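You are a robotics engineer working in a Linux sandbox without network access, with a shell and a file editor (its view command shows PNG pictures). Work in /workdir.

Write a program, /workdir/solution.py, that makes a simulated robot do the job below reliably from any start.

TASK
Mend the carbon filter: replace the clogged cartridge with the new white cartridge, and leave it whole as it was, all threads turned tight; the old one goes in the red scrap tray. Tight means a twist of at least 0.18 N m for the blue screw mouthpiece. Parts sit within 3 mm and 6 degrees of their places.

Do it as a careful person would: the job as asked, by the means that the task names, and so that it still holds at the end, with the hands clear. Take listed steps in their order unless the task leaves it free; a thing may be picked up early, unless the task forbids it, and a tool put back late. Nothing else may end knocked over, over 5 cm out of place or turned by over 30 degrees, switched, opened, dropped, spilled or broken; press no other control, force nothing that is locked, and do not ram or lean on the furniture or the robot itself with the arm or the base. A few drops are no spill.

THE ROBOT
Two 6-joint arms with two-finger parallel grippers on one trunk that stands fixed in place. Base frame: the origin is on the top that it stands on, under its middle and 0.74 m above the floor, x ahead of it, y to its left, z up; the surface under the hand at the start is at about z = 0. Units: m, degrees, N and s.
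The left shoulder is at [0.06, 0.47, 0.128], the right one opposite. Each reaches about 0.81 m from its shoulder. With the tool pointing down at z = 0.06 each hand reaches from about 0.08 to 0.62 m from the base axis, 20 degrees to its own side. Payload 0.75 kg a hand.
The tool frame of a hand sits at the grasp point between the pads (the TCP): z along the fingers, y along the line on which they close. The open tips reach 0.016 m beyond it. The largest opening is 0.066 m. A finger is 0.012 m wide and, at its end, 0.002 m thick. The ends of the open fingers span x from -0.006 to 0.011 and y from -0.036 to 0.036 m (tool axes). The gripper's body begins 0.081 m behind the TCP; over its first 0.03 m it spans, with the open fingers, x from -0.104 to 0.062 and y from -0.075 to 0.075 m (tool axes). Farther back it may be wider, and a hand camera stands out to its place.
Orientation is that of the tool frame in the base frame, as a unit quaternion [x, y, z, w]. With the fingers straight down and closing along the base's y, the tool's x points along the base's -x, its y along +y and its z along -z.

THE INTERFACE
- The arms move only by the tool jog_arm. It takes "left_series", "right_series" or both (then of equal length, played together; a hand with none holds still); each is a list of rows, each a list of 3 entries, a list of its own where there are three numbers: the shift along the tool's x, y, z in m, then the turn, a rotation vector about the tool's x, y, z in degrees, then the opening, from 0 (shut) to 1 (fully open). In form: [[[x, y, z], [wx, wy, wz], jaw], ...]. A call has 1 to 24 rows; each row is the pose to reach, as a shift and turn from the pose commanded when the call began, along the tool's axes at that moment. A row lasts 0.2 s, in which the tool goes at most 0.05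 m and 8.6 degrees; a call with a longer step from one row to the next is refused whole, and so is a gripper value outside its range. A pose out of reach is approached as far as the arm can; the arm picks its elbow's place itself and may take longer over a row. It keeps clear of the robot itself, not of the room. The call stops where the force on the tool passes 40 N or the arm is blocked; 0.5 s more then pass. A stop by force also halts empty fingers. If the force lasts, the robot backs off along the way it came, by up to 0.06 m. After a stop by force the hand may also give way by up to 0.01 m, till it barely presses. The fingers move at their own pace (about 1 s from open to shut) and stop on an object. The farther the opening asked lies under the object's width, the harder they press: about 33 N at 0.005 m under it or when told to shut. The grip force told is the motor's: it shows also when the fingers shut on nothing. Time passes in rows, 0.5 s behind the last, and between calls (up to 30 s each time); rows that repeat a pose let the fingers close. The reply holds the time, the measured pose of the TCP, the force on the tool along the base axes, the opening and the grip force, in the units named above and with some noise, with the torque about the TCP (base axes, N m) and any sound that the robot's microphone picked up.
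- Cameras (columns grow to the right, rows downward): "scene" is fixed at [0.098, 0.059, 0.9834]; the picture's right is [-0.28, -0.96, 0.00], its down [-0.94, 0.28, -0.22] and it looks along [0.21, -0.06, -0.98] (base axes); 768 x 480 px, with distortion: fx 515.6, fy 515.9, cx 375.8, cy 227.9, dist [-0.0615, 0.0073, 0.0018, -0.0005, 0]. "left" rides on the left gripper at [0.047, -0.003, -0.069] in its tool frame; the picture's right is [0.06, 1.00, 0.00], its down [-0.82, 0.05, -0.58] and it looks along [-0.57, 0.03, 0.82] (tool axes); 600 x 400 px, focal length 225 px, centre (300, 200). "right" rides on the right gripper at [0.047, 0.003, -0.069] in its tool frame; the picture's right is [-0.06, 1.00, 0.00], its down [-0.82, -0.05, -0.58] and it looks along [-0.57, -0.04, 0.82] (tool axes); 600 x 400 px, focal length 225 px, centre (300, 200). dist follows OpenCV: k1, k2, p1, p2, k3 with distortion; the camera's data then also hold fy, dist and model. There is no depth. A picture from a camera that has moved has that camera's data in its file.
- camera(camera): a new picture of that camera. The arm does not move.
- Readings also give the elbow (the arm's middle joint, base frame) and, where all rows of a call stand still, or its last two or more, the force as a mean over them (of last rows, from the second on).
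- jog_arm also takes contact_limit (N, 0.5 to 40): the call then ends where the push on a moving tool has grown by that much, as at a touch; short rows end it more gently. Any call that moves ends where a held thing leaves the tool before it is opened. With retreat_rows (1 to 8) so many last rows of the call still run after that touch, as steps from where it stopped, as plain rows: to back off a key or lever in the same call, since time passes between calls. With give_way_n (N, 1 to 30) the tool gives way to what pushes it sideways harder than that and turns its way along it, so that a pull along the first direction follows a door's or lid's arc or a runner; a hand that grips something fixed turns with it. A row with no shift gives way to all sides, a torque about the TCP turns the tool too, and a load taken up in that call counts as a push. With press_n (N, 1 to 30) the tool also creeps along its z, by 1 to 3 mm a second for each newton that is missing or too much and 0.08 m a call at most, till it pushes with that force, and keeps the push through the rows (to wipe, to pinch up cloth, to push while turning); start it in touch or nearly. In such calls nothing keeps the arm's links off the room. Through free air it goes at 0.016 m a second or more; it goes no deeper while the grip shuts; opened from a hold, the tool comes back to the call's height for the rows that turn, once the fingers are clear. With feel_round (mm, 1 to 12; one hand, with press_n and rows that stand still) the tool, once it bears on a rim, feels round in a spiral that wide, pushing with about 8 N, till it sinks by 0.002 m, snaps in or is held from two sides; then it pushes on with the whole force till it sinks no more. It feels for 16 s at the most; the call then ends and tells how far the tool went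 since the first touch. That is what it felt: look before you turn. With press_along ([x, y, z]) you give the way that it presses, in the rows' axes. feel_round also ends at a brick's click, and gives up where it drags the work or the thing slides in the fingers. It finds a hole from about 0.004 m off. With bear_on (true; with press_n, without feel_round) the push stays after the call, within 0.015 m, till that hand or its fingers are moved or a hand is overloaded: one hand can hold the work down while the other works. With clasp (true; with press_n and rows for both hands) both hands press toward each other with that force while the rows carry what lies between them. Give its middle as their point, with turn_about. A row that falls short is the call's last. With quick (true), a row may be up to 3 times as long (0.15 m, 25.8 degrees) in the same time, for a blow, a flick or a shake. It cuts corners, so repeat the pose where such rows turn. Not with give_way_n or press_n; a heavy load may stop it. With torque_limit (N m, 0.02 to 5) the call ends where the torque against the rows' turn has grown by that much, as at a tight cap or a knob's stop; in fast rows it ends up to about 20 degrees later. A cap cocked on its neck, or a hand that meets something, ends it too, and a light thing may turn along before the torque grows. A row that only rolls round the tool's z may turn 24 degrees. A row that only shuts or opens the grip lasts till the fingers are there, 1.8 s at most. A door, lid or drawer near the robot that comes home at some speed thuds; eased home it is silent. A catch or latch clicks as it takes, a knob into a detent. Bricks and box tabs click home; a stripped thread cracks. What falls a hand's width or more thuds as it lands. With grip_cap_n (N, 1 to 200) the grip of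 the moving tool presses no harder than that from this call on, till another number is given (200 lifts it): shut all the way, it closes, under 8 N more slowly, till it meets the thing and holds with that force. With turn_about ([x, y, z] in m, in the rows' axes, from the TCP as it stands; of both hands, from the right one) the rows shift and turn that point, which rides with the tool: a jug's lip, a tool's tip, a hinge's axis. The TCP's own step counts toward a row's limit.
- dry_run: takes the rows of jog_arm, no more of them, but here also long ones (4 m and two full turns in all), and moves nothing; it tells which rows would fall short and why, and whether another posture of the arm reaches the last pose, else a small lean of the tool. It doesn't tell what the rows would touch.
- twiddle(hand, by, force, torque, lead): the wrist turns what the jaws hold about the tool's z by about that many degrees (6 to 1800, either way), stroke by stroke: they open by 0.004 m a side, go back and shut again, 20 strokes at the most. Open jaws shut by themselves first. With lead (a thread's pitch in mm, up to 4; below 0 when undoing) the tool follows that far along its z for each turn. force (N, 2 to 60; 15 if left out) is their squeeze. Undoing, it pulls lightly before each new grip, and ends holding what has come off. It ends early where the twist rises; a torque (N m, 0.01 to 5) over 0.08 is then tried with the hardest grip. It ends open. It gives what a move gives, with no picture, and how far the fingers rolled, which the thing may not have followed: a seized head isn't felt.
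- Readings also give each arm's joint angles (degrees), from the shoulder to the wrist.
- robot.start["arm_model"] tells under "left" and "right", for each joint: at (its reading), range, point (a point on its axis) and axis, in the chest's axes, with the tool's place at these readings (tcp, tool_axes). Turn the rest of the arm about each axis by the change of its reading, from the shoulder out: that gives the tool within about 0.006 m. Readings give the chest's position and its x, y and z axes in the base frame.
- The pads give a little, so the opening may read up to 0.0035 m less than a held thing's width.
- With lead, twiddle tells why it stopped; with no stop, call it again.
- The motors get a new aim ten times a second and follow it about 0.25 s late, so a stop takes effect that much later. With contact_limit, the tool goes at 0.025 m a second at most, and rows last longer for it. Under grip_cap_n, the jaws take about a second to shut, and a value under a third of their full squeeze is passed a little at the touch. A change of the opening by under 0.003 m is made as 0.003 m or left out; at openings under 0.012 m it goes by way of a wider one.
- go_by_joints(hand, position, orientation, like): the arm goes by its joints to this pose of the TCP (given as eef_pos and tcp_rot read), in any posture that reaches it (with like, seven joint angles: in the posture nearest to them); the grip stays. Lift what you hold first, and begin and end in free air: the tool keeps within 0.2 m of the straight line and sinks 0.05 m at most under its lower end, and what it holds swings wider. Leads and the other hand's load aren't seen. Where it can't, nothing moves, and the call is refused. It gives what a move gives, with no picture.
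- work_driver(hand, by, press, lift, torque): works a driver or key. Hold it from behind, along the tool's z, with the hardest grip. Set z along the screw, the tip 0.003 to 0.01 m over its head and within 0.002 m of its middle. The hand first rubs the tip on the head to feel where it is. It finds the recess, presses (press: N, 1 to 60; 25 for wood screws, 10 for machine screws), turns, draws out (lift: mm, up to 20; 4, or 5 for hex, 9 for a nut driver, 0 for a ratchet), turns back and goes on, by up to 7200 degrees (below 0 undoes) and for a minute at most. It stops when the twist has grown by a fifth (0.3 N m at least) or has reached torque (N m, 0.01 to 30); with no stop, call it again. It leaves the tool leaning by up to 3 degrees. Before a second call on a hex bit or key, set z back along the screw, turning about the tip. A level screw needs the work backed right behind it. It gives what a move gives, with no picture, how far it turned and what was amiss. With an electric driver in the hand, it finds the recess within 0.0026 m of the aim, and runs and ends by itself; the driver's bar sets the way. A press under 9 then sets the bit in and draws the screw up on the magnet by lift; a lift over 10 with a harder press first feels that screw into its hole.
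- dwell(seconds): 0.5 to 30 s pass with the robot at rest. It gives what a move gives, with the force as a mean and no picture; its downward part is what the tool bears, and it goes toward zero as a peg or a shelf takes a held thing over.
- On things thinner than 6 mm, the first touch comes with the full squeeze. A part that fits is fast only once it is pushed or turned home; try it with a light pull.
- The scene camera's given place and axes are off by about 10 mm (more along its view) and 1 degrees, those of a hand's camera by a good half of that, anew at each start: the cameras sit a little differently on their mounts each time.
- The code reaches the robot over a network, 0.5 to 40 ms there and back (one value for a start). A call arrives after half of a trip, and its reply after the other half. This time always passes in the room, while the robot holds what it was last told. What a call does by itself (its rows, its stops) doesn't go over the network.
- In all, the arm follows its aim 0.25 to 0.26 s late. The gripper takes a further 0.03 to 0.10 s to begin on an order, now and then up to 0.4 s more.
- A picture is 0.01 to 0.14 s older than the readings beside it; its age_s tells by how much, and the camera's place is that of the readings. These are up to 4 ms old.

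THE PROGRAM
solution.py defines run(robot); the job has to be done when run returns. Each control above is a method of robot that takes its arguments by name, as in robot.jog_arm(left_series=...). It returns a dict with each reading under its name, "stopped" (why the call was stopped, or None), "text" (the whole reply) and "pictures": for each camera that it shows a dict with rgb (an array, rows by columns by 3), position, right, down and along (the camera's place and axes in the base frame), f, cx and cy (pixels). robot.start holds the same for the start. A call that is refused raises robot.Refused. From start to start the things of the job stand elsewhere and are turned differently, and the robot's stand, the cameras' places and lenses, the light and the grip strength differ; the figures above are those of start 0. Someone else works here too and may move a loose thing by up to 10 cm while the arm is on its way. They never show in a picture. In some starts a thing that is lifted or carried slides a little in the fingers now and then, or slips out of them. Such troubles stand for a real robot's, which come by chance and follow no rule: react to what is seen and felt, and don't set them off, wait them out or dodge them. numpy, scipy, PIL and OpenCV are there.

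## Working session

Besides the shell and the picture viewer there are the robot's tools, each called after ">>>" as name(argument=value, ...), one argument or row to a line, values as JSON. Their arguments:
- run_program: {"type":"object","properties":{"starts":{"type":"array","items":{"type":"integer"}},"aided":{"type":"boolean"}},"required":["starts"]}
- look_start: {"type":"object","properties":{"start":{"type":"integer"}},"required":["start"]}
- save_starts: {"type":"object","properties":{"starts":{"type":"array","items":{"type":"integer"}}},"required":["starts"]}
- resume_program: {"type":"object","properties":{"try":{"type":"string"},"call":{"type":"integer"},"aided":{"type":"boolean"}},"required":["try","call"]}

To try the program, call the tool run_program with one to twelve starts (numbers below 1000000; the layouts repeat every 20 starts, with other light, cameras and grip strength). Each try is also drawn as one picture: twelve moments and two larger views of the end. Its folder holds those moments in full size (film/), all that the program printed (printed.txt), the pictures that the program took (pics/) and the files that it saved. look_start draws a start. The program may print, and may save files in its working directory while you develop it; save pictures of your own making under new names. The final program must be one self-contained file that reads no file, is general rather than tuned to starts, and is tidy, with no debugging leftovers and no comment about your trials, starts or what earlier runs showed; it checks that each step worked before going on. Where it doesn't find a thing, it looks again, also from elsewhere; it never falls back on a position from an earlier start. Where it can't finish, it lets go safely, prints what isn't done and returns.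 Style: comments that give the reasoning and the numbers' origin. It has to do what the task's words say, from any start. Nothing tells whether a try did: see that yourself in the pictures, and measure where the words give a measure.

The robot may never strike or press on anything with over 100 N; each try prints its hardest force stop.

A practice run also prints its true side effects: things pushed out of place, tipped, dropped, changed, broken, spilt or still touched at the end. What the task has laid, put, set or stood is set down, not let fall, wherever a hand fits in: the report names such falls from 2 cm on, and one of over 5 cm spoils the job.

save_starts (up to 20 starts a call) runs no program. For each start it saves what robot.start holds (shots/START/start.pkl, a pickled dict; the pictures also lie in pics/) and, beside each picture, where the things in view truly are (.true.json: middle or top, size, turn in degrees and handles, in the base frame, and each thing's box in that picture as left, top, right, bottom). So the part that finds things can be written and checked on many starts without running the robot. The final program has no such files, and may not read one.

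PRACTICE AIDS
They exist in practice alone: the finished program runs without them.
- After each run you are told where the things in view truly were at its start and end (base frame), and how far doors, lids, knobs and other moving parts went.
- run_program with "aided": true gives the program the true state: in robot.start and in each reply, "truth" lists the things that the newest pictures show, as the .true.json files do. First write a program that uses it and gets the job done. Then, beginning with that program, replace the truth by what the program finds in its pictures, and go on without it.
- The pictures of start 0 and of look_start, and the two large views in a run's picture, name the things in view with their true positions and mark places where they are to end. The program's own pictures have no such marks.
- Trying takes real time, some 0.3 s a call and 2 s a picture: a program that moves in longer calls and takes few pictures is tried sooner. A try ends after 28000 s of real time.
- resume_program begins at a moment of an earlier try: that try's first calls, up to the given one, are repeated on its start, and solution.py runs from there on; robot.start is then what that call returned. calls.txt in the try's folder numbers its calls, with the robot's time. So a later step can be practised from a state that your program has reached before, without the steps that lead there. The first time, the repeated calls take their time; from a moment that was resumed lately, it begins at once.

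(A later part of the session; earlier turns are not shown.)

>>> run_program(
  starts=[20,21,22,23,24,25,26,27,28,29,30,31],
  aided=true,
)

```text
start 20: the program ran to its end; ended at 764 s after 475 calls; force stops 1, the hardest at 40 N; side effects: none; picture: runs/019_start20/film.png
truly, at the start (base frame, m): white cartridge middle [0.273, -0.193, 0.031], turned 171.0 degrees; glass filter dome middle [0.355, 0.052, 0.065], turned -90.0 degrees; blue screw mouthpiece middle [0.355, 0.052, 0.121], turned -90.0 degrees; scrap top [0.315, 0.287, 0.015], turned -90.0 degrees; red scrap tray middle [0.315, 0.287, 0.02], turned -90.0 degrees; steel filter foot middle [0.366, 0.052, 0.064], turned -90.0 degrees; green work board middle [0.465, 0.052, 0.006], turned -90.0 degrees; filter leaflet middle [0.622, 0.052, 0.144], turned -90.0 degrees
truly, at the end (base frame, m): white cartridge middle [0.378, -0.018, 0.038], turned -163.0 degrees; brass filter screen middle [0.269, 0.154, 0.019], turned -82.0 degrees; glass filter dome middle [0.346, 0.188, 0.049], turned -75.0 degrees; blue screw mouthpiece middle [0.412, 0.17, 0.029], turned 23.0 degrees; clogged cartridge middle [0.314, 0.287, 0.035], turned -52.0 degrees; scrap top [0.315, 0.287, 0.015], turned -90.0 degrees; steel filter foot middle [0.367, 0.058, 0.064], turned -83.0 degrees; green work board middle [0.465, 0.052, 0.006], turned -90.0 degrees; filter leaflet middle [0.622, 0.052, 0.144], turned -90.0 degrees; red scrap tray middle [0.315, 0.287, 0.02], turned -90.0 degrees
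RETRY the left arm was stopped: stopped in row 18 (left hand): the force on the tool passed its limit at 40 N (the readings are from after the stop); the commanded pose is now the measured one  to rod dt 67.9 travel [119.  45. 100.]
  lies [0.378, -0.018, 0.038] 157 from hand [  22.  -61. -105.]
TROUBLE

start 21: the program crashed; ended at 1104 s after 671 calls; force stops 2, the hardest at 43 N; side effects: none; picture: runs/019_start21/film.png
truly, at the start (base frame, m): white cartridge middle [0.228, -0.262, 0.031], turned -54.0 degrees; glass filter dome middle [0.255, 0.002, 0.065], turned -90.0 degrees; blue screw mouthpiece middle [0.255, 0.002, 0.121], turned -90.0 degrees; scrap top [0.215, 0.237, 0.015], turned -90.0 degrees; filter leaflet middle [0.522, 0.002, 0.144], turned -90.0 degrees; steel filter foot middle [0.266, 0.002, 0.064], turned -90.0 degrees; green work board middle [0.365, 0.002, 0.006], turned -90.0 degrees; red scrap tray middle [0.215, 0.237, 0.02], turned -90.0 degrees
truly, at the end (base frame, m): white cartridge middle [0.274, -0.018, 0.047], turned 22.0 degrees; brass filter screen middle [0.21, -0.079, 0.019], turned -127.0 degrees; glass filter dome middle [0.245, 0.136, 0.049], turned -92.0 degrees; blue screw mouthpiece middle [0.311, 0.12, 0.029], turned 33.0 degrees; steel filter foot middle [0.246, 0.007, 0.064], turned -84.0 degrees; green work board middle [0.365, 0.002, 0.006], turned -90.0 degrees; red scrap tray middle [0.215, 0.237, 0.02], turned -90.0 degrees; filter leaflet middle [0.522, 0.002, 0.144], turned -90.0 degrees
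SLID blue screw mouthpiece over [-4.  1.  1.] 1 0.0308
SLID blue screw mouthpiece low [-4.  2.  1.] 0 0.0308
SLID glass filter dome over [-6. -1.  0.] 0 0.0558
SLID glass filter dome low [-5.  0.  0.] 1 0.0558
SLID brass filter screen over [-4. -3. -1.] 1 0.0158
SLID clogged cartridge over [-8. -4.  1.] 1 0.0408
SLID clogged cartridge low [-8. -2.  1.] 1 0.0408
SLID white cartridge aim [-1. -5. -1.] 1 0.0406
RETRY the left arm was stopped: stopped in row 20 (left hand): the force on the tool passed its limit at 43 N (the readings are from after the stop); the commanded pose is now the measured one  to rod dt 78.2 travel [-107.    9.   89.]
  lies [0.256, 0.003, 0.051] 0 from hand [  3.   6. -78.]
HIGH white cartridge [22.7  7.3  5.8]
HIGH white cartridge [ 3.3 -4.3  3.7]
RETRY the left arm was stopped: stopped in row 14 (left hand): the force on the tool passed its limit at 42 N (the readings are from after the stop); the commanded pose is now the measured one  to rod dt 66.8 travel [  81. -104.  104.]
  lies [0.21, -0.079, 0.019] 0 from hand [ -43.  -77. -116.]
Traceback (most recent call last):
  File "solution.py", line 524, in run
    for P in (W,S,D,M): carry(A,P,None)
                        ~~~~~^^^^^^^^^^
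  File "solution.py", line 495, in carry
    pick(X,P,l,rod)
    ~~~~^^^^^^^^^^^
  File "solution.py", line 467, in pick
    if i==0: X.move(at(X.p,max(.17,X.p[2]))); X.move(at(p,.17))
             ~~~~~~^^^^^^^^^^^^^^^^^^^^^^^^^
  File "solution.py", line 347, in move
    self.play(path + path[-1:])
    ~~~~~~~~~^^^^^^^^^^^^^^^^^^
  File "solution.py", line 325, in play
    self.send(rows, path[i:i + 24][-1])
    ~~~~~~~~~^^^^^^^^^^^^^^^^^^^^^^^^^^
  File "solution.py", line 301, in send
    reply = self.robot.jog_arm(**{self.name + '_series': rows}, **limits)
Refused: row 1 steps farther than a row can; nothing moved

start 22: the program ran to its end; ended at 1019 s after 634 calls; force stops 2, the hardest at 40 N; side effects: none; picture: runs/019_start22/film.png
truly, at the start (base frame, m): white cartridge middle [0.253, -0.219, 0.031], turned -56.0 degrees; glass filter dome middle [0.255, 0.002, 0.065], turned -90.0 degrees; blue screw mouthpiece middle [0.255, 0.002, 0.121], turned -90.0 degrees; scrap top [0.215, 0.237, 0.015], turned -90.0 degrees; red scrap tray middle [0.215, 0.237, 0.02], turned -90.0 degrees; steel filter foot middle [0.266, 0.002, 0.064], turned -90.0 degrees; filter leaflet middle [0.522, 0.002, 0.144], turned -90.0 degrees; green work board middle [0.365, 0.002, 0.006], turned -90.0 degrees
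truly, at the end (base frame, m): white cartridge middle [0.256, 0.003, 0.051], turned -59.0 degrees; brass filter screen middle [0.384, -0.112, 0.022], turned 87.0 degrees; glass filter dome middle [0.242, 0.131, 0.049], turned -82.0 degrees; blue screw mouthpiece middle [0.314, 0.12, 0.029], turned 16.0 degrees; clogged cartridge middle [0.214, 0.238, 0.035], turned -74.0 degrees; green work board middle [0.365, 0.002, 0.006], turned -90.0 degrees; filter leaflet middle [0.522, 0.002, 0.144], turned -90.0 degrees; steel filter foot middle [0.267, 0.005, 0.064], turned -86.0 degrees; red scrap tray middle [0.215, 0.237, 0.02], turned -90.0 degrees
RETRY the left arm was stopped: stopped in row 16 (left hand): the force on the tool passed its limit at 40 N (the readings are from after the stop); the commanded pose is now the measured one  to rod dt 45.9 travel [  87. -105.  105.]
  lies [0.292, -0.094, 0.019] 0 from hand [  40.  -93. -116.]
RETRY the left arm was stopped: stopped in row 17 (left hand): the force on the tool passed its limit at 40 N (the readings are from after the stop); the commanded pose is now the measured one  to rod dt 47.9 travel [-33.  90. 104.]
  lies [0.384, -0.112, 0.022] 135 from hand [ 129. -107. -113.]
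TROUBLE

start 23: the program ran to its end; ended at 773 s after 505 calls; force stops 1, the hardest at 40 N; side effects: none; picture: runs/019_start23/film.png
truly, at the start (base frame, m): white cartridge middle [0.344, -0.114, 0.031], turned -151.0 degrees; glass filter dome middle [0.305, 0.052, 0.065], turned -90.0 degrees; blue screw mouthpiece middle [0.305, 0.052, 0.121], turned -90.0 degrees; scrap top [0.265, 0.287, 0.015], turned -90.0 degrees; red scrap tray middle [0.265, 0.287, 0.02], turned -90.0 degrees; steel filter foot middle [0.316, 0.052, 0.064], turned -90.0 degrees; green work board middle [0.415, 0.052, 0.006], turned -90.0 degrees; filter leaflet middle [0.572, 0.052, 0.144], turned -90.0 degrees
truly, at the end (base frame, m): white cartridge middle [0.367, -0.052, 0.032], turned -150.0 degrees; brass filter screen middle [0.217, 0.154, 0.019], turned -85.0 degrees; glass filter dome middle [0.294, 0.186, 0.049], turned -80.0 degrees; blue screw mouthpiece middle [0.365, 0.167, 0.029], turned 42.0 degrees; clogged cartridge middle [0.265, 0.287, 0.035], turned -70.0 degrees; steel filter foot middle [0.317, 0.054, 0.064], turned -88.0 degrees; green work board middle [0.415, 0.052, 0.006], turned -90.0 degrees; filter leaflet middle [0.572, 0.052, 0.144], turned -90.0 degrees; red scrap tray middle [0.265, 0.287, 0.02], turned -90.0 degrees
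MOVED white cartridge [-0.011 -0.071] 0
RETRY the left arm was stopped: stopped in row 21 (left hand): the force on the tool passed its limit at 40 N (the readings are from after the stop); the commanded pose is now the measured one  to rod dt 69.5 travel [115. 119.  85.]
  lies [0.367, -0.052, 0.032] 90 from hand [ 60. -98. -95.]
TROUBLE

start 24: the program ran to its end; ended at 770 s after 513 calls; force stops 1, the hardest at 45 N; side effects: none; picture: runs/019_start24/film.png
truly, at the start (base frame, m): white cartridge middle [0.25, -0.306, 0.031], turned 14.0 degrees; glass filter dome middle [0.305, -0.048, 0.065], turned -90.0 degrees; blue screw mouthpiece middle [0.305, -0.048, 0.121], turned -90.0 degrees; scrap top [0.265, 0.187, 0.015], turned -90.0 degrees; steel filter foot middle [0.316, -0.048, 0.064], turned -90.0 degrees; red scrap tray middle [0.265, 0.187, 0.02], turned -90.0 degrees; green work board middle [0.415, -0.048, 0.006], turned -90.0 degrees; filter leaflet middle [0.572, -0.048, 0.144], turned -90.0 degrees
truly, at the end (base frame, m): white cartridge middle [0.304, -0.05, 0.051], turned 33.0 degrees; brass filter screen middle [0.317, 0.096, 0.019], turned 29.0 degrees; glass filter dome middle [0.382, -0.14, 0.049], turned -105.0 degrees; blue screw mouthpiece middle [0.295, -0.17, 0.029], turned 5.0 degrees; clogged cartridge middle [0.26, 0.185, 0.035], turned -58.0 degrees; scrap top [0.265, 0.188, 0.015], turned -90.0 degrees; steel filter foot middle [0.316, -0.049, 0.064], turned -90.0 degrees; red scrap tray middle [0.265, 0.188, 0.02], turned -90.0 degrees; green work board middle [0.415, -0.048, 0.006], turned -90.0 degrees; filter leaflet middle [0.572, -0.048, 0.144], turned -90.0 degrees
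RETRY the right arm was stopped: stopped in row 15 (right hand): the force on the tool passed its limit at 45 N (the readings are from after the stop); the commanded pose is now the measured one  to rod dt 33.1 travel [109.  55. 105.]
  lies [0.317, 0.096, 0.019] 180 from hand [  12.  146. -116.]
TROUBLE

start 25: the program ran to its end; ended at 803 s after 502 calls; force stops 1, the hardest at 40 N; side effects: none; picture: runs/019_start25/film.png
truly, at the start (base frame, m): white cartridge middle [0.269, -0.242, 0.031], turned -90.0 degrees; glass filter dome middle [0.305, 0.052, 0.065], turned -90.0 degrees; blue screw mouthpiece middle [0.305, 0.052, 0.121], turned -90.0 degrees; scrap top [0.265, 0.287, 0.015], turned -90.0 degrees; steel filter foot middle [0.316, 0.052, 0.064], turned -90.0 degrees; green work board middle [0.415, 0.052, 0.006], turned -90.0 degrees; red scrap tray middle [0.265, 0.287, 0.02], turned -90.0 degrees; filter leaflet middle [0.572, 0.052, 0.144], turned -90.0 degrees
truly, at the end (base frame, m): white cartridge middle [0.364, -0.07, 0.032], turned -145.0 degrees; brass filter screen middle [0.22, 0.152, 0.019], turned -88.0 degrees; glass filter dome middle [0.296, 0.184, 0.049], turned -82.0 degrees; blue screw mouthpiece middle [0.363, 0.169, 0.029], turned 24.0 degrees; clogged cartridge middle [0.261, 0.286, 0.035], turned -71.0 degrees; steel filter foot middle [0.316, 0.053, 0.064], turned -89.0 degrees; green work board middle [0.415, 0.052, 0.006], turned -90.0 degrees; filter leaflet middle [0.572, 0.052, 0.144], turned -90.0 degrees; red scrap tray middle [0.265, 0.287, 0.02], turned -90.0 degrees
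RETRY the left arm was stopped: stopped in row 23 (left hand): the force on the tool passed its limit at 40 N (the readings are from after the stop); the commanded pose is now the measured one  to rod dt 45.8 travel [102.  38.  85.]
  lies [0.364, -0.07, 0.032] 90 from hand [  57. -111.  -94.]
TROUBLE

start 26: the program ran to its end; ended at 1104 s after 721 calls; force stops 1, the hardest at 40 N; side effects: none; picture: runs/019_start26/film.png
truly, at the start (base frame, m): white cartridge middle [0.242, -0.232, 0.031], turned -81.0 degrees; glass filter dome middle [0.305, -0.048, 0.065], turned -90.0 degrees; blue screw mouthpiece middle [0.305, -0.048, 0.121], turned -90.0 degrees; scrap top [0.265, 0.187, 0.015], turned -90.0 degrees; steel filter foot middle [0.316, -0.048, 0.064], turned -90.0 degrees; red scrap tray middle [0.265, 0.187, 0.02], turned -90.0 degrees; green work board middle [0.415, -0.048, 0.006], turned -90.0 degrees; filter leaflet middle [0.572, -0.048, 0.144], turned -90.0 degrees
truly, at the end (base frame, m): white cartridge middle [0.303, -0.049, 0.051], turned -86.0 degrees; brass filter screen middle [0.304, -0.048, 0.079], turned -101.0 degrees; glass filter dome middle [0.304, -0.048, 0.065], turned -98.0 degrees; blue screw mouthpiece middle [0.304, -0.049, 0.128], turned 27.0 degrees; clogged cartridge middle [0.26, 0.185, 0.035], turned -64.0 degrees; scrap top [0.265, 0.187, 0.015], turned -90.0 degrees; steel filter foot middle [0.315, -0.048, 0.064], turned -88.0 degrees; green work board middle [0.415, -0.048, 0.006], turned -90.0 degrees; filter leaflet middle [0.572, -0.048, 0.144], turned -90.0 degrees; red scrap tray middle [0.265, 0.187, 0.02], turned -90.0 degrees
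SLID clogged cartridge low [-4.  1. -1.] 1 0.0406
RETRY the right arm was stopped: stopped in row 20 (right hand): the force on the tool passed its limit at 40 N (the readings are from after the stop); the commanded pose is now the measured one  to rod dt 71.3 travel [ 67. 188.  91.]
  lies [0.303, -0.049, 0.051] 0 from hand [  2.  -2. -82.]
MOVED brass filter screen [-0.083  0.046] 0
RETRY the glass filter dome slipped out of the fingers  to rod dt 5.5 travel [  9. -11. 123.]
  lies [0.387, -0.157, 0.049] 0 from hand [   4.   -4. -143.]
done

start 27: the program ran to its end; ended at 1203 s after 730 calls; force stops 0; side effects: none; picture: runs/019_start27/film.png
truly, at the start (base frame, m): white cartridge middle [0.221, -0.285, 0.031], turned 12.0 degrees; glass filter dome middle [0.255, 0.002, 0.065], turned -90.0 degrees; blue screw mouthpiece middle [0.255, 0.002, 0.121], turned -90.0 degrees; scrap top [0.215, 0.237, 0.015], turned -90.0 degrees; filter leaflet middle [0.522, 0.002, 0.144], turned -90.0 degrees; red scrap tray middle [0.215, 0.237, 0.02], turned -90.0 degrees; steel filter foot middle [0.266, 0.002, 0.064], turned -90.0 degrees; green work board middle [0.365, 0.002, 0.006], turned -90.0 degrees
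truly, at the end (base frame, m): white cartridge middle [0.259, -0.005, 0.052], turned 26.0 degrees; brass filter screen middle [0.26, 0.005, 0.079], turned -72.0 degrees; glass filter dome middle [0.236, 0.025, 0.095], turned -87.0 degrees; blue screw mouthpiece middle [0.286, -0.125, 0.029], turned -16.0 degrees; clogged cartridge middle [0.215, 0.236, 0.035], turned -78.0 degrees; scrap top [0.215, 0.237, 0.015], turned -90.0 degrees; steel filter foot middle [0.248, 0.013, 0.064], turned -87.0 degrees; green work board middle [0.365, 0.002, 0.006], turned -90.0 degrees; filter leaflet middle [0.522, 0.002, 0.144], turned -90.0 degrees; red scrap tray middle [0.215, 0.237, 0.02], turned -90.0 degrees
SLID white cartridge aim [1. 2. 0.] 5 0.04
HIGH white cartridge [-5.4 -4.   4.3]
HIGH glass filter dome [-4.8 -1.6 25.6]
HIGH glass filter dome [-3.8 -2.8 21.3]
HIGH glass filter dome [-3.9 -2.5 19.1]
HIGH glass filter dome [-3.9 -2.3 18.7]
done

start 28: the program ran to its end; ended at 1032 s after 645 calls; force stops 0; side effects: none; picture: runs/019_start28/film.png
truly, at the start (base frame, m): white cartridge middle [0.193, -0.253, 0.031], turned -125.0 degrees; glass filter dome middle [0.305, -0.048, 0.065], turned -90.0 degrees; blue screw mouthpiece middle [0.305, -0.048, 0.121], turned -90.0 degrees; scrap top [0.265, 0.187, 0.015], turned -90.0 degrees; steel filter foot middle [0.316, -0.048, 0.064], turned -90.0 degrees; red scrap tray middle [0.265, 0.187, 0.02], turned -90.0 degrees; green work board middle [0.415, -0.048, 0.006], turned -90.0 degrees; filter leaflet middle [0.572, -0.048, 0.144], turned -90.0 degrees
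truly, at the end (base frame, m): white cartridge middle [0.306, -0.048, 0.051], turned -126.0 degrees; brass filter screen middle [0.305, -0.048, 0.079], turned -96.0 degrees; glass filter dome middle [0.306, -0.047, 0.065], turned -91.0 degrees; blue screw mouthpiece middle [0.305, -0.048, 0.128], turned 25.0 degrees; clogged cartridge middle [0.263, 0.188, 0.035], turned -58.0 degrees; scrap top [0.265, 0.187, 0.015], turned -90.0 degrees; steel filter foot middle [0.316, -0.048, 0.064], turned -90.0 degrees; green work board middle [0.415, -0.048, 0.006], turned -90.0 degrees; filter leaflet middle [0.572, -0.048, 0.144], turned -90.0 degrees; red scrap tray middle [0.265, 0.187, 0.02], turned -90.0 degrees
done

start 29: the program crashed; ended at 660 s after 429 calls; force stops 0; side effects: cf new is still touched; picture: runs/019_start29/film.png
truly, at the start (base frame, m): white cartridge middle [0.142, -0.22, 0.031], turned -33.0 degrees; glass filter dome middle [0.255, 0.002, 0.065], turned -90.0 degrees; blue screw mouthpiece middle [0.255, 0.002, 0.121], turned -90.0 degrees; scrap top [0.215, 0.237, 0.015], turned -90.0 degrees; filter leaflet middle [0.522, 0.002, 0.144], turned -90.0 degrees; red scrap tray middle [0.215, 0.237, 0.02], turned -90.0 degrees; steel filter foot middle [0.266, 0.002, 0.064], turned -90.0 degrees; green work board middle [0.365, 0.002, 0.006], turned -90.0 degrees
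truly, at the end (base frame, m): white cartridge middle [0.371, 0.009, 0.2], turned -46.0 degrees; brass filter screen middle [0.168, 0.103, 0.019], turned -96.0 degrees; glass filter dome middle [0.244, 0.13, 0.049], turned -87.0 degrees; blue screw mouthpiece middle [0.313, 0.118, 0.029], turned 36.0 degrees; clogged cartridge middle [0.213, 0.238, 0.035], turned -78.0 degrees; scrap top [0.215, 0.237, 0.015], turned -90.0 degrees; filter leaflet middle [0.522, 0.002, 0.144], turned -90.0 degrees; green work board middle [0.365, 0.002, 0.006], turned -90.0 degrees; steel filter foot middle [0.266, 0.003, 0.064], turned -89.0 degrees; red scrap tray middle [0.215, 0.237, 0.02], turned -90.0 degrees
Traceback (most recent call last):
  File "solution.py", line 524, in run
    for P in (W,S,D,M): carry(A,P,None)
                        ~~~~~^^^^^^^^^^
  File "solution.py", line 496, in carry
    onto(X,P,l) if p is None else put(X,P,p,l)
    ~~~~^^^^^^^
  File "solution.py", line 482, in onto
    X.go(at(c+unit(at(X.p-c,0))*.13,.135+P.hold),0,lean); X.move(at(c,.135+P.hold),0,lean); X.settle(at(c,.122+P.hold),0,lean); slid(X,P,'aim')
    ~~~~^^^^^^^^^^^^^^^^^^^^^^^^^^^^^^^^^^^^^^^^^^^^^^^^
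  File "solution.py", line 354, in go
    self.move(p, roll, lean)
    ~~~~~~~~~^^^^^^^^^^^^^^^
  File "solution.py", line 349, in move
    self.play([self.q + self.sag] * 3)
    ~~~~~~~~~^^^^^^^^^^^^^^^^^^^^^^^^^
  File "solution.py", line 325, in play
    self.send(rows, path[i:i + 24][-1])
    ~~~~~~~~~^^^^^^^^^^^^^^^^^^^^^^^^^^
  File "solution.py", line 301, in send
    reply = self.robot.jog_arm(**{self.name + '_series': rows}, **limits)
Refused: row 1 steps farther than a row can; nothing moved

start 30: the program ran to its end; ended at 1168 s after 730 calls; force stops 0; side effects: none; picture: runs/019_start30/film.png
truly, at the start (base frame, m): white cartridge middle [0.37, -0.15, 0.031], turned 99.0 degrees; glass filter dome middle [0.355, 0.052, 0.065], turned -90.0 degrees; blue screw mouthpiece middle [0.355, 0.052, 0.121], turned -90.0 degrees; scrap top [0.315, 0.287, 0.015], turned -90.0 degrees; red scrap tray middle [0.315, 0.287, 0.02], turned -90.0 degrees; steel filter foot middle [0.366, 0.052, 0.064], turned -90.0 degrees; green work board middle [0.465, 0.052, 0.006], turned -90.0 degrees; filter leaflet middle [0.622, 0.052, 0.144], turned -90.0 degrees
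truly, at the end (base frame, m): glass filter dome middle [0.355, 0.051, 0.065], turned -90.0 degrees; blue screw mouthpiece middle [0.355, 0.052, 0.128], turned 18.0 degrees; clogged cartridge middle [0.313, 0.283, 0.035], turned -71.0 degrees; steel filter foot middle [0.367, 0.052, 0.064], turned -89.0 degrees; green work board middle [0.465, 0.052, 0.006], turned -90.0 degrees; filter leaflet middle [0.622, 0.052, 0.144], turned -90.0 degrees; red scrap tray middle [0.315, 0.287, 0.02], turned -90.0 degrees
RETRY the brass filter screen slipped out of the fingers  to rod dt 5.5 travel [  2.   0. 121.]
  lies [0.267, 0.15, 0.019] 0 from hand [  -1.   -0. -132.]
done

start 31: the program ran to its end; ended at 1255 s after 770 calls; force stops 0; side effects: none; picture: runs/019_start31/film.png
truly, at the start (base frame, m): white cartridge middle [0.412, -0.191, 0.031], turned 82.0 degrees; glass filter dome middle [0.355, 0.002, 0.065], turned -90.0 degrees; blue screw mouthpiece middle [0.355, 0.002, 0.121], turned -90.0 degrees; scrap top [0.315, 0.237, 0.015], turned -90.0 degrees; red scrap tray middle [0.315, 0.237, 0.02], turned -90.0 degrees; steel filter foot middle [0.366, 0.002, 0.064], turned -90.0 degrees; green work board middle [0.465, 0.002, 0.006], turned -90.0 degrees; filter leaflet middle [0.622, 0.002, 0.144], turned -90.0 degrees
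truly, at the end (base frame, m): brass filter screen middle [0.355, 0.003, 0.079], turned -81.0 degrees; glass filter dome middle [0.356, 0.002, 0.065], turned -86.0 degrees; blue screw mouthpiece middle [0.444, -0.238, 0.029], turned 45.0 degrees; steel filter foot middle [0.366, 0.004, 0.064], turned -86.0 degrees; green work board middle [0.465, 0.002, 0.006], turned -90.0 degrees; filter leaflet middle [0.622, 0.002, 0.144], turned -90.0 degrees; red scrap tray middle [0.315, 0.237, 0.02], turned -90.0 degrees
SLID clogged cartridge over [-4. -2.  0.] 1 0.0413
HIGH brass filter screen [ 0.   0.9 15.3]
HIGH blue screw mouthpiece [-0.5  0.8  4.7]
HIGH blue screw mouthpiece [-0.3 -0.7  6. ]
HIGH blue screw mouthpiece [ 0.1 -1.   6.3]
HIGH blue screw mouthpiece [ 0.1 -1.5  6. ]
done
```

```bash
cd /workdir && for s in 20 23 24 25 22; do echo == $s; grep -E '^cal' runs/019_start$s/log.txt | cut -c1-110; grep -B7 -m1 STOP runs/019_start$s/log.txt | cut -c1-150;  grep 'steel' runs/019_start$s/log.txt | cut -c1-120; done
```

```text
== 20
cal right [-0.14  0.48 -0.38 -0.59  2.47 -1.07] [ 1.1145 -0.0429  0.1715 -0.1116] [-4.1615 -2.3899  0.    ] [(
cal left [-0.9   0.06 -0.49  3.2   1.23  3.65] [-0.6232  0.3483  0.4108  0.0631] [-3.5386 -2.7846  0.    ] [(4
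    clogged cartridge set clogged cartridge ([0.314, 0.287, 0.035], -52.0, 0)
settle 1 [-0.5  1.4  0. ] [ 0.2  0.6 -0.7] 0.33
settle 19 [-1.4  1.7  0.9] [-0.7  0.1 -1.5] 0.82
held white cartridge 0.04 [-0.7 -0.9 31.9]
    white cartridge up white cartridge ([0.24, 0.002, 0.065], -173.0, 1)
settle 19 [0.6 0.2 3.9] [ 0.  -0.6 -1.8] 0.18
    white cartridge aim white cartridge ([0.356, 0.052, 0.144], -159.0, 1)
STOP left stopped in row 18 (left hand): the force on the tool passed its limit at 40 N (the readings are from after the stop); the commanded pose is 
    screw steel filter foot ([0.367, 0.058, 0.064], -83.0, 0)
== 23
cal right [-0.28 -0.17  0.   -0.11  1.95 -1.29] [-1.7104  0.2114 -0.0144 -0.0623] [-4.9944  0.8198  0.    ] [(
cal left [-0.56 -0.12  0.3   0.33  1.34 -0.53] [-0.1944  0.6814 -0.0196  0.0029] [-4.7235  0.6734  0.    ] [(5
    white cartridge hover white cartridge ([0.197, -0.073, 0.031], -130.0, 0)
settle 19 [-2.8 -1.   2.5] [-0.3  0.9  4.3] 1.62
settle 2 [ 0.2 -1.2  3.4] [ 0.3  0.2 -0.6] 0.46
held white cartridge 0.0408 [-0.1 -1.5 30.5]
    white cartridge up white cartridge ([0.195, -0.071, 0.052], -130.0, 1)
settle 15 [-1.3 -0.   6.1] [-0.1  0.8  0.8] 1.03
    white cartridge aim white cartridge ([0.304, 0.05, 0.142], -113.0, 1)
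STOP left stopped in row 21 (left hand): the force on the tool passed its limit at 40 N (the readings are from after the stop); the commanded pose is 
== 24
cal left [-0.15 -0.32 -0.23  1.36 -0.   -0.97] [-1.8826  0.1513 -0.231   0.0296] [-1.196 -3.71   0.   ] [(52, 
cal right [ 0.08  0.17 -0.27 -1.12  0.99 -2.19] [-1.6367  0.2825 -0.3146 -0.0241] [ 0.1716 -3.07    0.    ] [(
in white cartridge [-2.3 -1.2  0.9]
settle 0 [ 0.8 -0.   0. ] [0.8 0.1 0.1] 0.25
settle 0 [ 0.4 -0.2  0.8] [ 0.4 -0.1  0.8] 0.34
held brass filter screen 0.0156 [-0.9 -0.9 18.8]
    brass filter screen up brass filter screen ([0.196, -0.101, 0.052], -88.0, 1)
settle 5 [ 1.5 -0.8  0.1] [ 0.3 -0.4 -0.5] 0.4
    brass filter screen aim brass filter screen ([0.306, -0.045, 0.13], -97.0, 0)
STOP right stopped in row 15 (right hand): the force on the tool passed its limit at 45 N (the readings are from after the stop); the commanded pose i
== 25
cal right [ 0.52  0.39 -0.22 -3.52 -0.21  0.99] [-1.558  -0.2109  0.0902  0.0071] [ 7.366  -5.7271  0.    ] [(
cal left [ 0.56 -0.24  0.02 -0.6   0.65  0.71] [-2.2568 -0.194   0.1511  0.1405] [-4.1422 -0.1994  0.    ] [(5
    clogged cartridge set clogged cartridge ([0.261, 0.286, 0.035], -71.0, 0)
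settle 6 [ 0.6 -0.8  0. ] [ 0.1 -0.6  1.8] 0.54
settle 13 [ 1.2 -3.9  5. ] [-0.2 -0.3  0.2] 0.33
held white cartridge 0.0407 [ 0.6  0.8 30.1]
    white cartridge up white cartridge ([0.209, 0.003, 0.062], -65.0, 0)
settle 8 [1.1 0.9 1.1] [-0.2  0.4 -1.1] 0.45
    white cartridge aim white cartridge ([0.306, 0.051, 0.144], -52.0, 0)
STOP left stopped in row 23 (left hand): the force on the tool passed its limit at 40 N (the readings are from after the stop); the commanded pose is 
== 22
cal right [-0.19 -0.59  0.01  1.26  0.36  3.57] [-1.4582  0.255  -0.2894 -0.0027] [-4.0428  0.3038  0.    ] [(
cal left [-0.07 -0.21 -0.27 -0.35  1.53  2.17] [-1.6578  0.1232 -0.3688  0.0801] [-3.6801  0.0757  0.    ] [(5
in white cartridge [ 2.2  2.6 -1.9]
settle 0 [ 0.8 -0.5  0. ] [ 0.8 -0.4  0.4] 1.17
settle 5 [ 0.5 -0.9  1.7] [0.4 0.3 0.5] 1.35
held brass filter screen 0.0155 [ 0.5 -1.  19. ]
    brass filter screen up brass filter screen ([0.167, 0.106, 0.051], -97.0, 0)
settle 11 [0.7 0.6 2.5] [ 0.1  0.4 -0.1] 0.3
    brass filter screen aim brass filter screen ([0.255, 0.001, 0.129], -91.0, 0)
STOP left stopped in row 16 (left hand): the force on the tool passed its limit at 40 N (the readings are from after the stop); the commanded pose is 
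    screw steel filter foot ([0.268, 0.005, 0.064], -86.0, 0)
```

```bash
cd /workdir && cat > t3.py <<'E'
import pickle,glob,numpy as np
np.set_printoptions(suppress=True,precision=3,linewidth=200)
B=np.radians([0.12,1.05,0.45,0.22,0.3,0.2])
X=[];Y=[]
for f in sorted(glob.glob('runs/019_*/misc.pkl')):
    C=pickle.load(open(f,'rb'))['creep']
    x=np.array([c[2]/B for c in C]); y=np.array([np.degrees(c[5]-c[4]) for c in C]); X.append(x);Y.append(y)
    print(f[9:17],len(C),'slope deg/call per band',np.array([np.median(y[np.abs(x[:,j])>.6,j]/x[np.abs(x[:,j])>.6,j]) if (np.abs(x[:,j])>.6).any() else np.nan for j in range(6)]))
X=np.vstack(X);Y=np.vstack(Y)
for j in range(6):
    for lo,hi in((-.76,-.7),(-.7,-.3),(-.3,.3),(.3,.7),(.7,.76)):
        m=(X[:,j]>lo)&(X[:,j]<=hi)
        if m.sum()>5: print(j,lo,hi,m.sum(),np.percentile(Y[m,j],[1,10,50,90,99]))
C=pickle.load(open('runs/019_start20/misc.pkl','rb'))['creep']
for c in C[-22:]: print(c[1],c[2]/B,np.degrees(c[3]),np.degrees(c[5]-c[4]))
E
python3 t3.py
```

```text
start20/ 127 slope deg/call per band [0.    0.047 0.023 0.001 0.011 0.053]
start21/ 198 slope deg/call per band [0.005 0.054 0.034 0.001 0.015 0.072]
start22/ 189 slope deg/call per band [ 0.008  0.059  0.04  -0.     0.022  0.039]
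start23/ 116 slope deg/call per band [0.007 0.057 0.072 0.    0.01    nan]
start24/ 99 slope deg/call per band [ 0.019  0.07   0.074  0.     0.12  -0.052]
start25/ 136 slope deg/call per band [0.014 0.07  0.049 0.    0.036 0.   ]
start26/ 185 slope deg/call per band [0.01  0.048 0.078 0.    0.027 0.003]
start27/ 219 slope deg/call per band [0.015 0.05  0.061 0.    0.017 0.088]
start28/ 168 slope deg/call per band [ 0.011  0.054  0.063  0.     0.038 -0.018]
start29/ 96 slope deg/call per band [ 0.012  0.078  0.042 -0.     0.017    nan]
start30/ 210 slope deg/call per band [0.011 0.049 0.075 0.    0.058 0.036]
start31/ 243 slope deg/call per band [0.013 0.075 0.052 0.001 0.059 0.025]
0 -0.76 -0.7 705 [-0.135 -0.056 -0.006  0.031  0.14 ]
0 -0.7 -0.3 135 [-0.122 -0.043 -0.006  0.025  0.045]
0 -0.3 0.3 262 [-0.067 -0.035 -0.003  0.028  0.053]
0 0.3 0.7 143 [-0.07  -0.032  0.007  0.052  0.083]
0 0.7 0.76 741 [-0.342 -0.032  0.008  0.048  0.125]
1 -0.76 -0.7 654 [-0.23  -0.129 -0.04   0.031  0.133]
1 -0.7 -0.3 476 [-0.147 -0.097 -0.032  0.034  0.111]
1 -0.3 0.3 714 [-0.147 -0.062 -0.003  0.057  0.149]
1 0.3 0.7 99 [-0.088 -0.019  0.031  0.101  0.167]
1 0.7 0.76 43 [-1.498 -0.103  0.066  0.643  1.678]
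2 -0.76 -0.7 513 [-0.775 -0.254 -0.047  0.153  0.406]
2 -0.7 -0.3 208 [-0.608 -0.204 -0.032  0.105  0.379]
2 -0.3 0.3 363 [-0.363 -0.12  -0.002  0.164  0.509]
2 0.3 0.7 191 [-0.34  -0.085  0.021  0.225  0.67 ]
2 0.7 0.76 711 [-0.487 -0.117  0.036  0.247  0.708]
3 -0.76 -0.7 588 [-0.328 -0.14  -0.     0.061  0.211]
3 -0.7 -0.3 184 [-0.247 -0.076 -0.     0.055  0.178]
3 -0.3 0.3 356 [-0.177 -0.064 -0.     0.069  0.218]
3 0.3 0.7 181 [-0.118 -0.051  0.     0.093  0.256]
3 0.7 0.76 677 [-0.276 -0.063  0.     0.105  0.282]
4 -0.76 -0.7 623 [-0.672 -0.267 -0.023  0.127  0.568]
4 -0.7 -0.3 218 [-0.457 -0.183 -0.015  0.122  0.415]
4 -0.3 0.3 349 [-0.423 -0.2   -0.007  0.122  0.403]
4 0.3 0.7 208 [-0.381 -0.169  0.019  0.171  0.488]
4 0.7 0.76 588 [-0.455 -0.172  0.029  0.258  0.588]
5 -0.76 -0.7 85 [-0.265 -0.154 -0.019  0.074  0.229]
5 -0.7 -0.3 244 [-0.229 -0.119  0.     0.115  0.301]
5 -0.3 0.3 1439 [-0.172 -0.064  0.     0.069  0.187]
5 0.3 0.7 181 [-0.268 -0.083  0.002  0.076  0.22 ]
5 0.7 0.76 37 [-0.259 -0.197 -0.01   0.124  0.174]
677.1 [-0.508 -0.18   0.75   0.75  -0.75  -0.266] [-0.073 -0.484  0.111  0.495 -0.116  0.082] [ 0.037 -0.004  0.052 -0.102  0.019  0.072]
679.7 [-0.75  -0.164  0.75   0.75  -0.75  -0.291] [-0.073 -0.531  0.111  0.528 -0.116  0.082] [ 0.021 -0.006  0.032 -0.001 -0.024  0.023]
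696.2 [-0.75  -0.75  -0.75  -0.75  -0.17  -0.122] [-0.143 -0.295  0.48   0.495 -0.324  0.082] [-0.176 -0.05   0.063  0.102 -0.07  -0.074]
698.7 [ 0.75  -0.75  -0.75  -0.75   0.045 -0.095] [-0.125 -0.287  0.48   0.495 -0.324  0.082] [-0.     0.    -0.058  0.     0.057 -0.003]
701.3 [ 0.75  -0.75  -0.747 -0.75  -0.128 -0.093] [-0.125 -0.279  0.48   0.495 -0.324  0.082] [ 0.06  -0.094  0.125 -0.051 -0.13   0.064]
703.8 [ 0.75  -0.75  -0.75  -0.75   0.255 -0.143] [-0.125 -0.325  0.48   0.462 -0.324  0.082] [ 0.009 -0.014 -0.033 -0.     0.048  0.007]
706.4 [ 0.75  -0.75  -0.75  -0.75   0.065 -0.149] [-0.107 -0.287  0.48   0.429 -0.324  0.082] [-0.037 -0.145  0.208  0.055 -0.216  0.027]
708.9 [ 0.75  -0.75  -0.75  -0.75   0.7   -0.195] [-0.089 -0.362  0.48   0.396 -0.324  0.082] [ 0.001 -0.002 -0.055 -0.002  0.054 -0.059]
711.4 [ 0.75  -0.683 -0.75  -0.75   0.536 -0.133] [-0.089 -0.329  0.413  0.363 -0.324  0.082] [ 0.019 -0.029  0.069 -0.    -0.039  0.021]
714.0 [ 0.75  -0.652 -0.75  -0.75   0.561 -0.149] [-0.089 -0.366  0.345  0.33  -0.324  0.082] [ 0.009 -0.014 -0.014 -0.     0.028  0.008]
716.5 [ 0.75  -0.565 -0.75  -0.75   0.429 -0.156] [-0.089 -0.359  0.345  0.297 -0.324  0.082] [ 0.056  0.007 -0.127 -0.001  0.122  0.05 ]
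719.1 [ 0.068 -0.404 -0.75  -0.75   0.074 -0.198] [-0.089 -0.398  0.345  0.264 -0.324  0.082] [-0.048 -0.001 -0.114  0.053 -0.042 -0.05 ]
721.6 [ 0.75  -0.392 -0.362 -0.75   0.631 -0.171] [-0.089 -0.345  0.345  0.264 -0.324  0.082] [ 0.035 -0.086  0.111 -0.051 -0.126  0.039]
724.2 [ 0.36  -0.271 -0.537 -0.75   0.75  -0.196] [-0.089 -0.229  0.345  0.231 -0.324  0.082] [ 0.028 -0.045  0.286 -0.001 -0.24   0.04 ]
726.8 [-0.292 -0.494 -0.75  -0.75   0.75  -0.225] [-0.089 -0.19   0.278  0.198 -0.279  0.082] [-0.003 -0.058  0.117  0.    -0.06  -0.   ]
729.3 [-0.217 -0.407 -0.75  -0.75   0.75  -0.224] [-0.089 -0.138  0.21   0.165 -0.234  0.082] [-0.006 -0.022  0.056  0.    -0.035 -0.005]
731.9 [-0.071 -0.392 -0.75  -0.75   0.75  -0.22 ] [-0.089 -0.134  0.143  0.165 -0.189  0.082] [ 0.017 -0.057  0.118 -0.051 -0.164  0.023]
734.4 [-0.18  -0.416 -0.75  -0.75   0.75  -0.233] [-0.089 -0.141  0.075  0.132 -0.144  0.082] [-0.006 -0.021  0.056  0.    -0.034 -0.005]
737.0 [-0.034 -0.402 -0.75  -0.75   0.75  -0.229] [-0.089 -0.15   0.075  0.099 -0.144  0.082] [-0.    -0.    -0.057  0.     0.057 -0.003]
739.5 [-0.034 -0.316 -0.75  -0.75   0.75  -0.227] [-0.089 -0.263  0.075  0.066 -0.144  0.082] [-0.006  0.072 -0.218  0.     0.146 -0.014]
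742.1 [ 0.108 -0.319 -0.75  -0.75   0.75  -0.218] [-0.089 -0.297  0.075  0.066 -0.144  0.082] [-0.039 -0.111 -0.136 -0.051  0.398 -0.056]
744.6 [ 0.75   0.548 -0.75  -0.75  -0.062 -0.163] [-0.089 -0.314  0.075  0.066 -0.144  0.082] [ 0.035  0.054 -0.125 -0.154  0.02   0.033]
```

```bash
cd /workdir && cat > t4.py <<'E'
import pickle,glob,numpy as np
np.set_printoptions(suppress=True,precision=2,linewidth=220)
for f in sorted(glob.glob('runs/019_*/misc.pkl'))[:12]:
    M=pickle.load(open(f,'rb'))['moves']
    for arm in('left','right'):
        m=[x for x in M if x[0]==arm]
        if len(m)<40: continue
        ch=np.degrees([x[2] for x in m]); ms=np.degrees([x[3] for x in m]); st=np.array([x[1] for x in m])
        out=[]
        for j in (0,1,2,4):
            for s in (1,-1):
                k=(ch[:,j]*s>.5)&(np.abs(ms[:,j])<2)
                out.append('%5.2f±%.2f'%(np.median(ms[k,j]),1.48*np.median(np.abs(ms[k,j]-np.median(ms[k,j])))))
            out.append('|')
        print(f[9:17],arm[0],len(m),' '.join(out))
M=pickle.load(open('runs/019_start28/misc.pkl','rb'))['moves']
for x in M[-45:]: print(x[0][0],x[1],np.degrees(x[2])[:5],np.degrees(x[3])[:5],x[4]*1000,np.degrees(x[5])[:5])
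E
python3 t4.py
```

```text
start20/ l 70 -0.02±0.06 -0.15±0.24 | -0.35±0.32 -0.21±0.31 | -0.17±0.40  0.08±0.32 | -0.14±0.34  0.01±0.42 |
start21/ l 110  0.43±0.55  0.08±0.46 | -0.26±0.38 -0.17±0.53 |  0.21±0.77 -0.22±0.55 |  0.03±0.53  0.05±0.56 |
start22/ l 100  0.02±0.50 -0.05±0.31 | -0.32±0.50 -0.19±0.41 |  0.03±0.46 -0.30±0.62 |  0.05±0.57 -0.01±0.45 |
start23/ l 87 -0.04±0.23 -0.08±0.26 | -0.31±0.35 -0.43±0.29 |  0.08±0.28 -0.09±0.26 |  0.10±0.36 -0.11±0.43 |
start24/ r 93 -0.00±0.29  0.07±0.18 | -0.22±0.39 -0.33±0.31 | -0.13±0.43  0.10±0.49 | -0.15±0.33 -0.06±0.57 |
start25/ l 77 -0.09±0.26 -0.06±0.16 | -0.36±0.42 -0.28±0.35 |  0.12±0.44 -0.32±0.52 |  0.06±0.45 -0.18±0.55 |
start26/ r 125 -0.09±0.14  0.17±0.20 | -0.41±0.29 -0.28±0.23 |  0.03±0.25  0.05±0.31 | -0.00±0.34 -0.01±0.37 |
start27/ l 120 -0.02±0.21 -0.01±0.27 | -0.19±0.44 -0.21±0.33 |  0.12±0.46 -0.02±0.43 | -0.19±0.33 -0.01±0.43 |
start28/ r 109 -0.05±0.16 -0.08±0.20 | -0.35±0.39 -0.46±0.26 | -0.11±0.40  0.14±0.42 | -0.25±0.43  0.00±0.48 |
start29/ l 67 -0.13±0.10  0.02±0.17 | -0.32±0.27 -0.17±0.41 | -0.15±0.24 -0.06±0.32 |  0.07±0.20  0.09±0.33 |
start30/ l 122 -0.17±0.22 -0.14±0.43 | -0.35±0.36 -0.31±0.41 |  0.04±0.44 -0.15±0.40 | -0.11±0.38  0.01±0.56 |
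start31/ l 129 -0.05±0.17  0.17±0.35 | -0.17±0.66 -0.32±0.51 | -0.27±0.53  0.11±1.12 | -0.15±0.67  0.14±0.55 |
r 0.006 [-0.3  -4.55 -3.22  0.49  7.4 ] [-0.33  0.22 -0.15  0.28 -0.1 ] [ 1.11  0.57 -0.3 ] [-0.23  0.39 -0.16  0.1   0.47]
r 0.03 [  0.78  12.53 -32.53   0.29  19.91] [ 0.05 -0.84  0.32 -0.12 -0.62] [-0.15  0.3   3.64] [-0.23  0.27 -0.03  0.1   0.18]
r 0.03 [  0.67  24.97 -36.72  -0.01  10.6 ] [-0.01 -1.01  0.49  0.45 -0.74] [-1.18  0.98  6.02] [-0.23 -0.02  0.18  0.1  -0.13]
r 0.03 [-0.01 -0.91  2.81  0.45 -3.17] [ 0.02 -0.61 -0.34  0.26  0.06] [-0.48  1.28  7.01] [-0.23 -0.1   0.07  0.1  -0.04]
r 0.03 [ 0.02 -0.61 -0.34  0.26  0.06] [ 0.   -0.53  0.43  0.13 -0.13] [-1.37 -1.02  2.27] [-0.23  0.01  0.07  0.1  -0.04]
r 0.003 [  0.07   3.62  12.     0.03 -15.9 ] [-0.13  0.14  0.3   0.02 -0.71] [ 0.73  0.45 -2.69] [-0.23 -0.48  0.07  0.1  -0.13]
r 0.01 [ -0.07  -3.62 -15.11   0.03  18.49] [ 0.17 -0.45  0.41  0.26  0.01] [-2.58 -0.62  2.5 ] [-0.23 -0.36  0.07  0.1  -0.13]
r 0.03 [-0.1   0.03 -0.53  0.24  0.52] [-0.01 -0.1   0.29 -0.02 -0.43] [ 0.4   0.31 -0.88] [-0.23 -0.44  0.07  0.1  -0.13]
r 0.03 [ 10.79 -20.08  30.06  -0.02 -10.19] [-0.19  0.28 -0.3   0.66  0.61] [-1.02 -0.28 -0.38] [-0.28 -0.23 -0.02  0.1   0.02]
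r 0.03 [ -0.19   6.85  12.57   0.64 -18.83] [ 0.38 -0.54  0.25  0.34  0.08] [-3.78  0.19  2.56] [-0.28 -0.27  0.05  0.1   0.01]
r 0.03 [ 0.38 -0.54  0.25  0.34  0.08] [ 0.07 -0.28 -0.11  0.66  0.32] [-2.46  0.46  2.44] [-0.28 -0.2   0.05  0.1   0.01]
r 0.008 [-0.16  2.8   1.99  0.36 -4.74] [ 0.01  0.23 -0.36 -0.3  -0.01] [1.93 1.38 0.  ] [-0.19 -0.34  0.05  0.63  0.01]
r 0.006 [-0.14 -3.2  -2.66  0.23  5.91] [-0.04 -0.48  0.4   0.28 -0.28] [-0.78 -0.62  1.48] [-0.17 -0.13 -0.01  0.4   0.05]
r 0.03 [ 0.41 -6.73 -9.17  0.33 15.52] [-0.51 -0.33 -0.11  0.22  0.05] [ 2.64 -0.75  2.81] [-0.17  0.   -0.1   0.4   0.11]
r 0.03 [-11.61  19.45 -29.51   0.22   9.66] [-0.12 -0.63  0.38 -0.02 -0.28] [ 0.33 -1.02  3.35] [-0.22 -0.17  0.05  0.4   0.01]
r 0.03 [-0.12 -0.44  2.57  0.07 -2.66] [-0.04 -0.48 -0.03 -0.1   0.04] [ 0.33 -0.32  4.25] [-0.22 -0.09  0.12  0.4  -0.08]
r 0.03 [-0.04 -0.48 -0.03 -0.04  0.04] [ 0.06 -0.48  0.04 -0.25  0.23] [ 0.13 -1.31  4.05] [-0.22 -0.15  0.12  0.4  -0.08]
r 0.03 [ 0.02 -0.48  0.01 -0.28  0.26] [-0.   -0.34 -0.33 -0.15 -0.01] [0.92 0.89 4.56] [-0.22 -0.03  0.12  0.4  -0.08]
r 0.003 [ 0.05  1.98  6.95 -0.1  -8.98] [-0.   -0.07  0.47 -0.16 -0.77] [ 0.68  0.18 -1.83] [-0.15 -0.47  0.12  0.4  -0.03]
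r 0.01 [  0.05  -1.93 -12.08  -0.2   13.76] [ 0.12 -0.42  0.06 -0.17 -0.17] [-0.48  0.29  4.05] [-0.15 -0.31  0.12  0.4  -0.03]
r 0.03 [ 0.06 -0.56  0.14 -0.14 -0.25] [-0.17 -0.59 -0.19  0.18  0.45] [-0.39 -1.31  6.02] [-0.15 -0.33  0.12  0.4  -0.03]
r 0.03 [-14.27  -5.64   7.86   0.18  -2.55] [-0.37 -0.3  -0.38 -0.65  0.42] [ 3.48 -3.8   4.39] [-0.28 -0.3  -0.05  0.4   0.17]
r 0.03 [-0.37  0.9   6.98 -0.61 -8.13] [ 0.17 -0.08 -0.08 -0.58  0.01] [ 0.69 -0.18  1.1 ] [-0.28 -0.29 -0.03  0.4   0.11]
r 0.008 [ 0.18  2.75  5.88 -0.84 -8.82] [ 0.12 -0.41  0.35 -0.36 -0.03] [-0.52 -1.34  1.62] [-0.28 -0.23 -0.03  0.4   0.11]
r 0.006 [ 0.3  -1.94 -3.64 -0.88  5.44] [ 0.36 -0.5  -0.14 -0.39  0.03] [-0.6   1.71  4.75] [-0.26 -0.14  0.1   0.2   0.11]
r 0.03 [ -0.84  -2.85 -13.77  -0.35  16.02] [ 0.44 -0.63 -0.27 -0.44 -0.3 ] [-0.49  2.32  6.47] [-0.26  0.03  0.01  0.2   0.02]
r 0.03 [ 0.44 -0.63 -0.27 -0.44 -0.3 ] [ 0.35 -0.6   0.09 -0.41  0.04] [-1.78  0.2   4.42] [-0.26  0.13  0.01  0.2   0.02]
r 0.03 [ 0.35 -0.6   0.09 -0.41  0.04] [ 0.31 -0.6  -0.   -0.41  0.  ] [-1.58  0.    4.42] [-0.26  0.14  0.01  0.2   0.02]
r 0.03 [15.71  5.26 -9.25 -0.41  3.52] [ 0.06 -1.    0.6   0.28 -0.6 ] [-1.46 -0.12  5.39] [-0.24 -0.08  0.16  0.2  -0.19]
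r 0.03 [ 0.06 -1.22  3.45  0.2  -3.23] [ 0.06 -0.87 -0.26 -0.14  0.45] [-1.17 -1.01  8.78] [-0.24 -0.11  0.05  0.2  -0.01]
r 0.03 [ 0.12 -0.87 -0.26 -0.14  0.45] [ 0.15 -0.94  0.34  0.31 -0.46] [-2.18  0.88  6.18] [-0.24 -0.17  0.05  0.2  -0.01]
r 0.03 [ 0.15 -0.94  0.34  0.31 -0.46] [-0.02 -0.74 -0.47  0.07  0.68] [-0.77 -1.22  8.76] [-0.24 -0.11  0.05  0.2  -0.01]
r 0.003 [  0.01   2.33  14.68  -0.07 -17.52] [ 0.04  0.1   0.46 -0.18 -0.41] [-0.11 -0.93 -3.15] [-0.24 -0.29  0.05  0.36  0.13]
r 0.01 [  0.05  -2.09 -12.67  -0.27  15.04] [ 0.04 -0.62  0.15  0.18 -0.25] [-0.88  0.39  5.05] [-0.24 -0.11  0.05  0.36  0.13]
r 0.03 [-0.02 -0.65  0.1   0.06 -0.23] [ 0.03 -0.62  0.04 -0.19  0.06] [-0.19 -1.2   4.54] [-0.24 -0.2   0.05  0.36  0.13]
r 0.03 [ -7.8  -22.15  31.78  -0.13 -10.04] [-0.27 -0.2  -0.12 -0.32  0.1 ] [ 2.3  -1.79  1.99] [-0.34 -0.06  0.    0.36  0.19]
r 0.03 [ -0.27   4.78  10.83  -0.32 -15.83] [ 0.4  -0.35 -0.1  -0.52  0.05] [-0.16  0.96  2.77] [-0.34 -0.16 -0.04  0.36  0.22]
r 0.03 [ 0.49 -0.22  0.3  -0.85 -0.64] [ 0.29 -0.17  0.29 -0.24 -0.3 ] [-1.25  0.33 -0.24] [-0.34 -0.1  -0.04  0.36  0.22]
r 0.008 [ 0.25  4.51  4.22 -0.42 -8.96] [ 0.22 -0.22 -0.22 -0.09  0.32] [-0.58  1.32  2.38] [-0.32 -0.15  0.16  0.36  0.08]
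r 0.006 [ 0.36 -3.21 -2.82 -0.83  5.97] [ 0.48 -0.25 -0.01 -0.55 -0.18] [-0.61  1.73  1.68] [-0.25  0.03  0.16  0.36  0.13]
r 0.03 [-0.31 -7.29 -8.84 -0.49 15.75] [ 0.22 -0.57  0.13 -0.62 -0.16] [ 0.7  -0.97  3.12] [-0.25  0.02  0.2   0.36  0.03]
r 0.03 [  8.79  21.76 -32.61  -0.62  10.25] [ 0.13 -0.19 -0.73 -0.04  0.19] [0.21 2.19 5.45] [-0.2  -0.08 -0.12  0.36  0.11]
r 0.03 [ 0.13 -0.    1.44 -0.04 -2.17] [ 0.05  0.08 -0.13 -0.03 -0.01] [0.12 0.59 0.01] [-0.2  -0.16 -0.12  0.36  0.14]
r 0.003 [-0.05  0.53  1.87  0.05 -2.38] [ 0.04  0.08  0.87 -0.11 -0.87] [ 0.04 -0.62 -6.2 ] [-0.2  -0.53 -0.12  0.36  0.14]
r 0.01 [-0.07 -0.11 -6.72 -0.01  7.09] [ 0.04 -0.22  0.31 -0.02 -0.38] [ 0.32 -0.02 -0.38] [-0.2  -0.19 -0.12  0.36  0.14]
```

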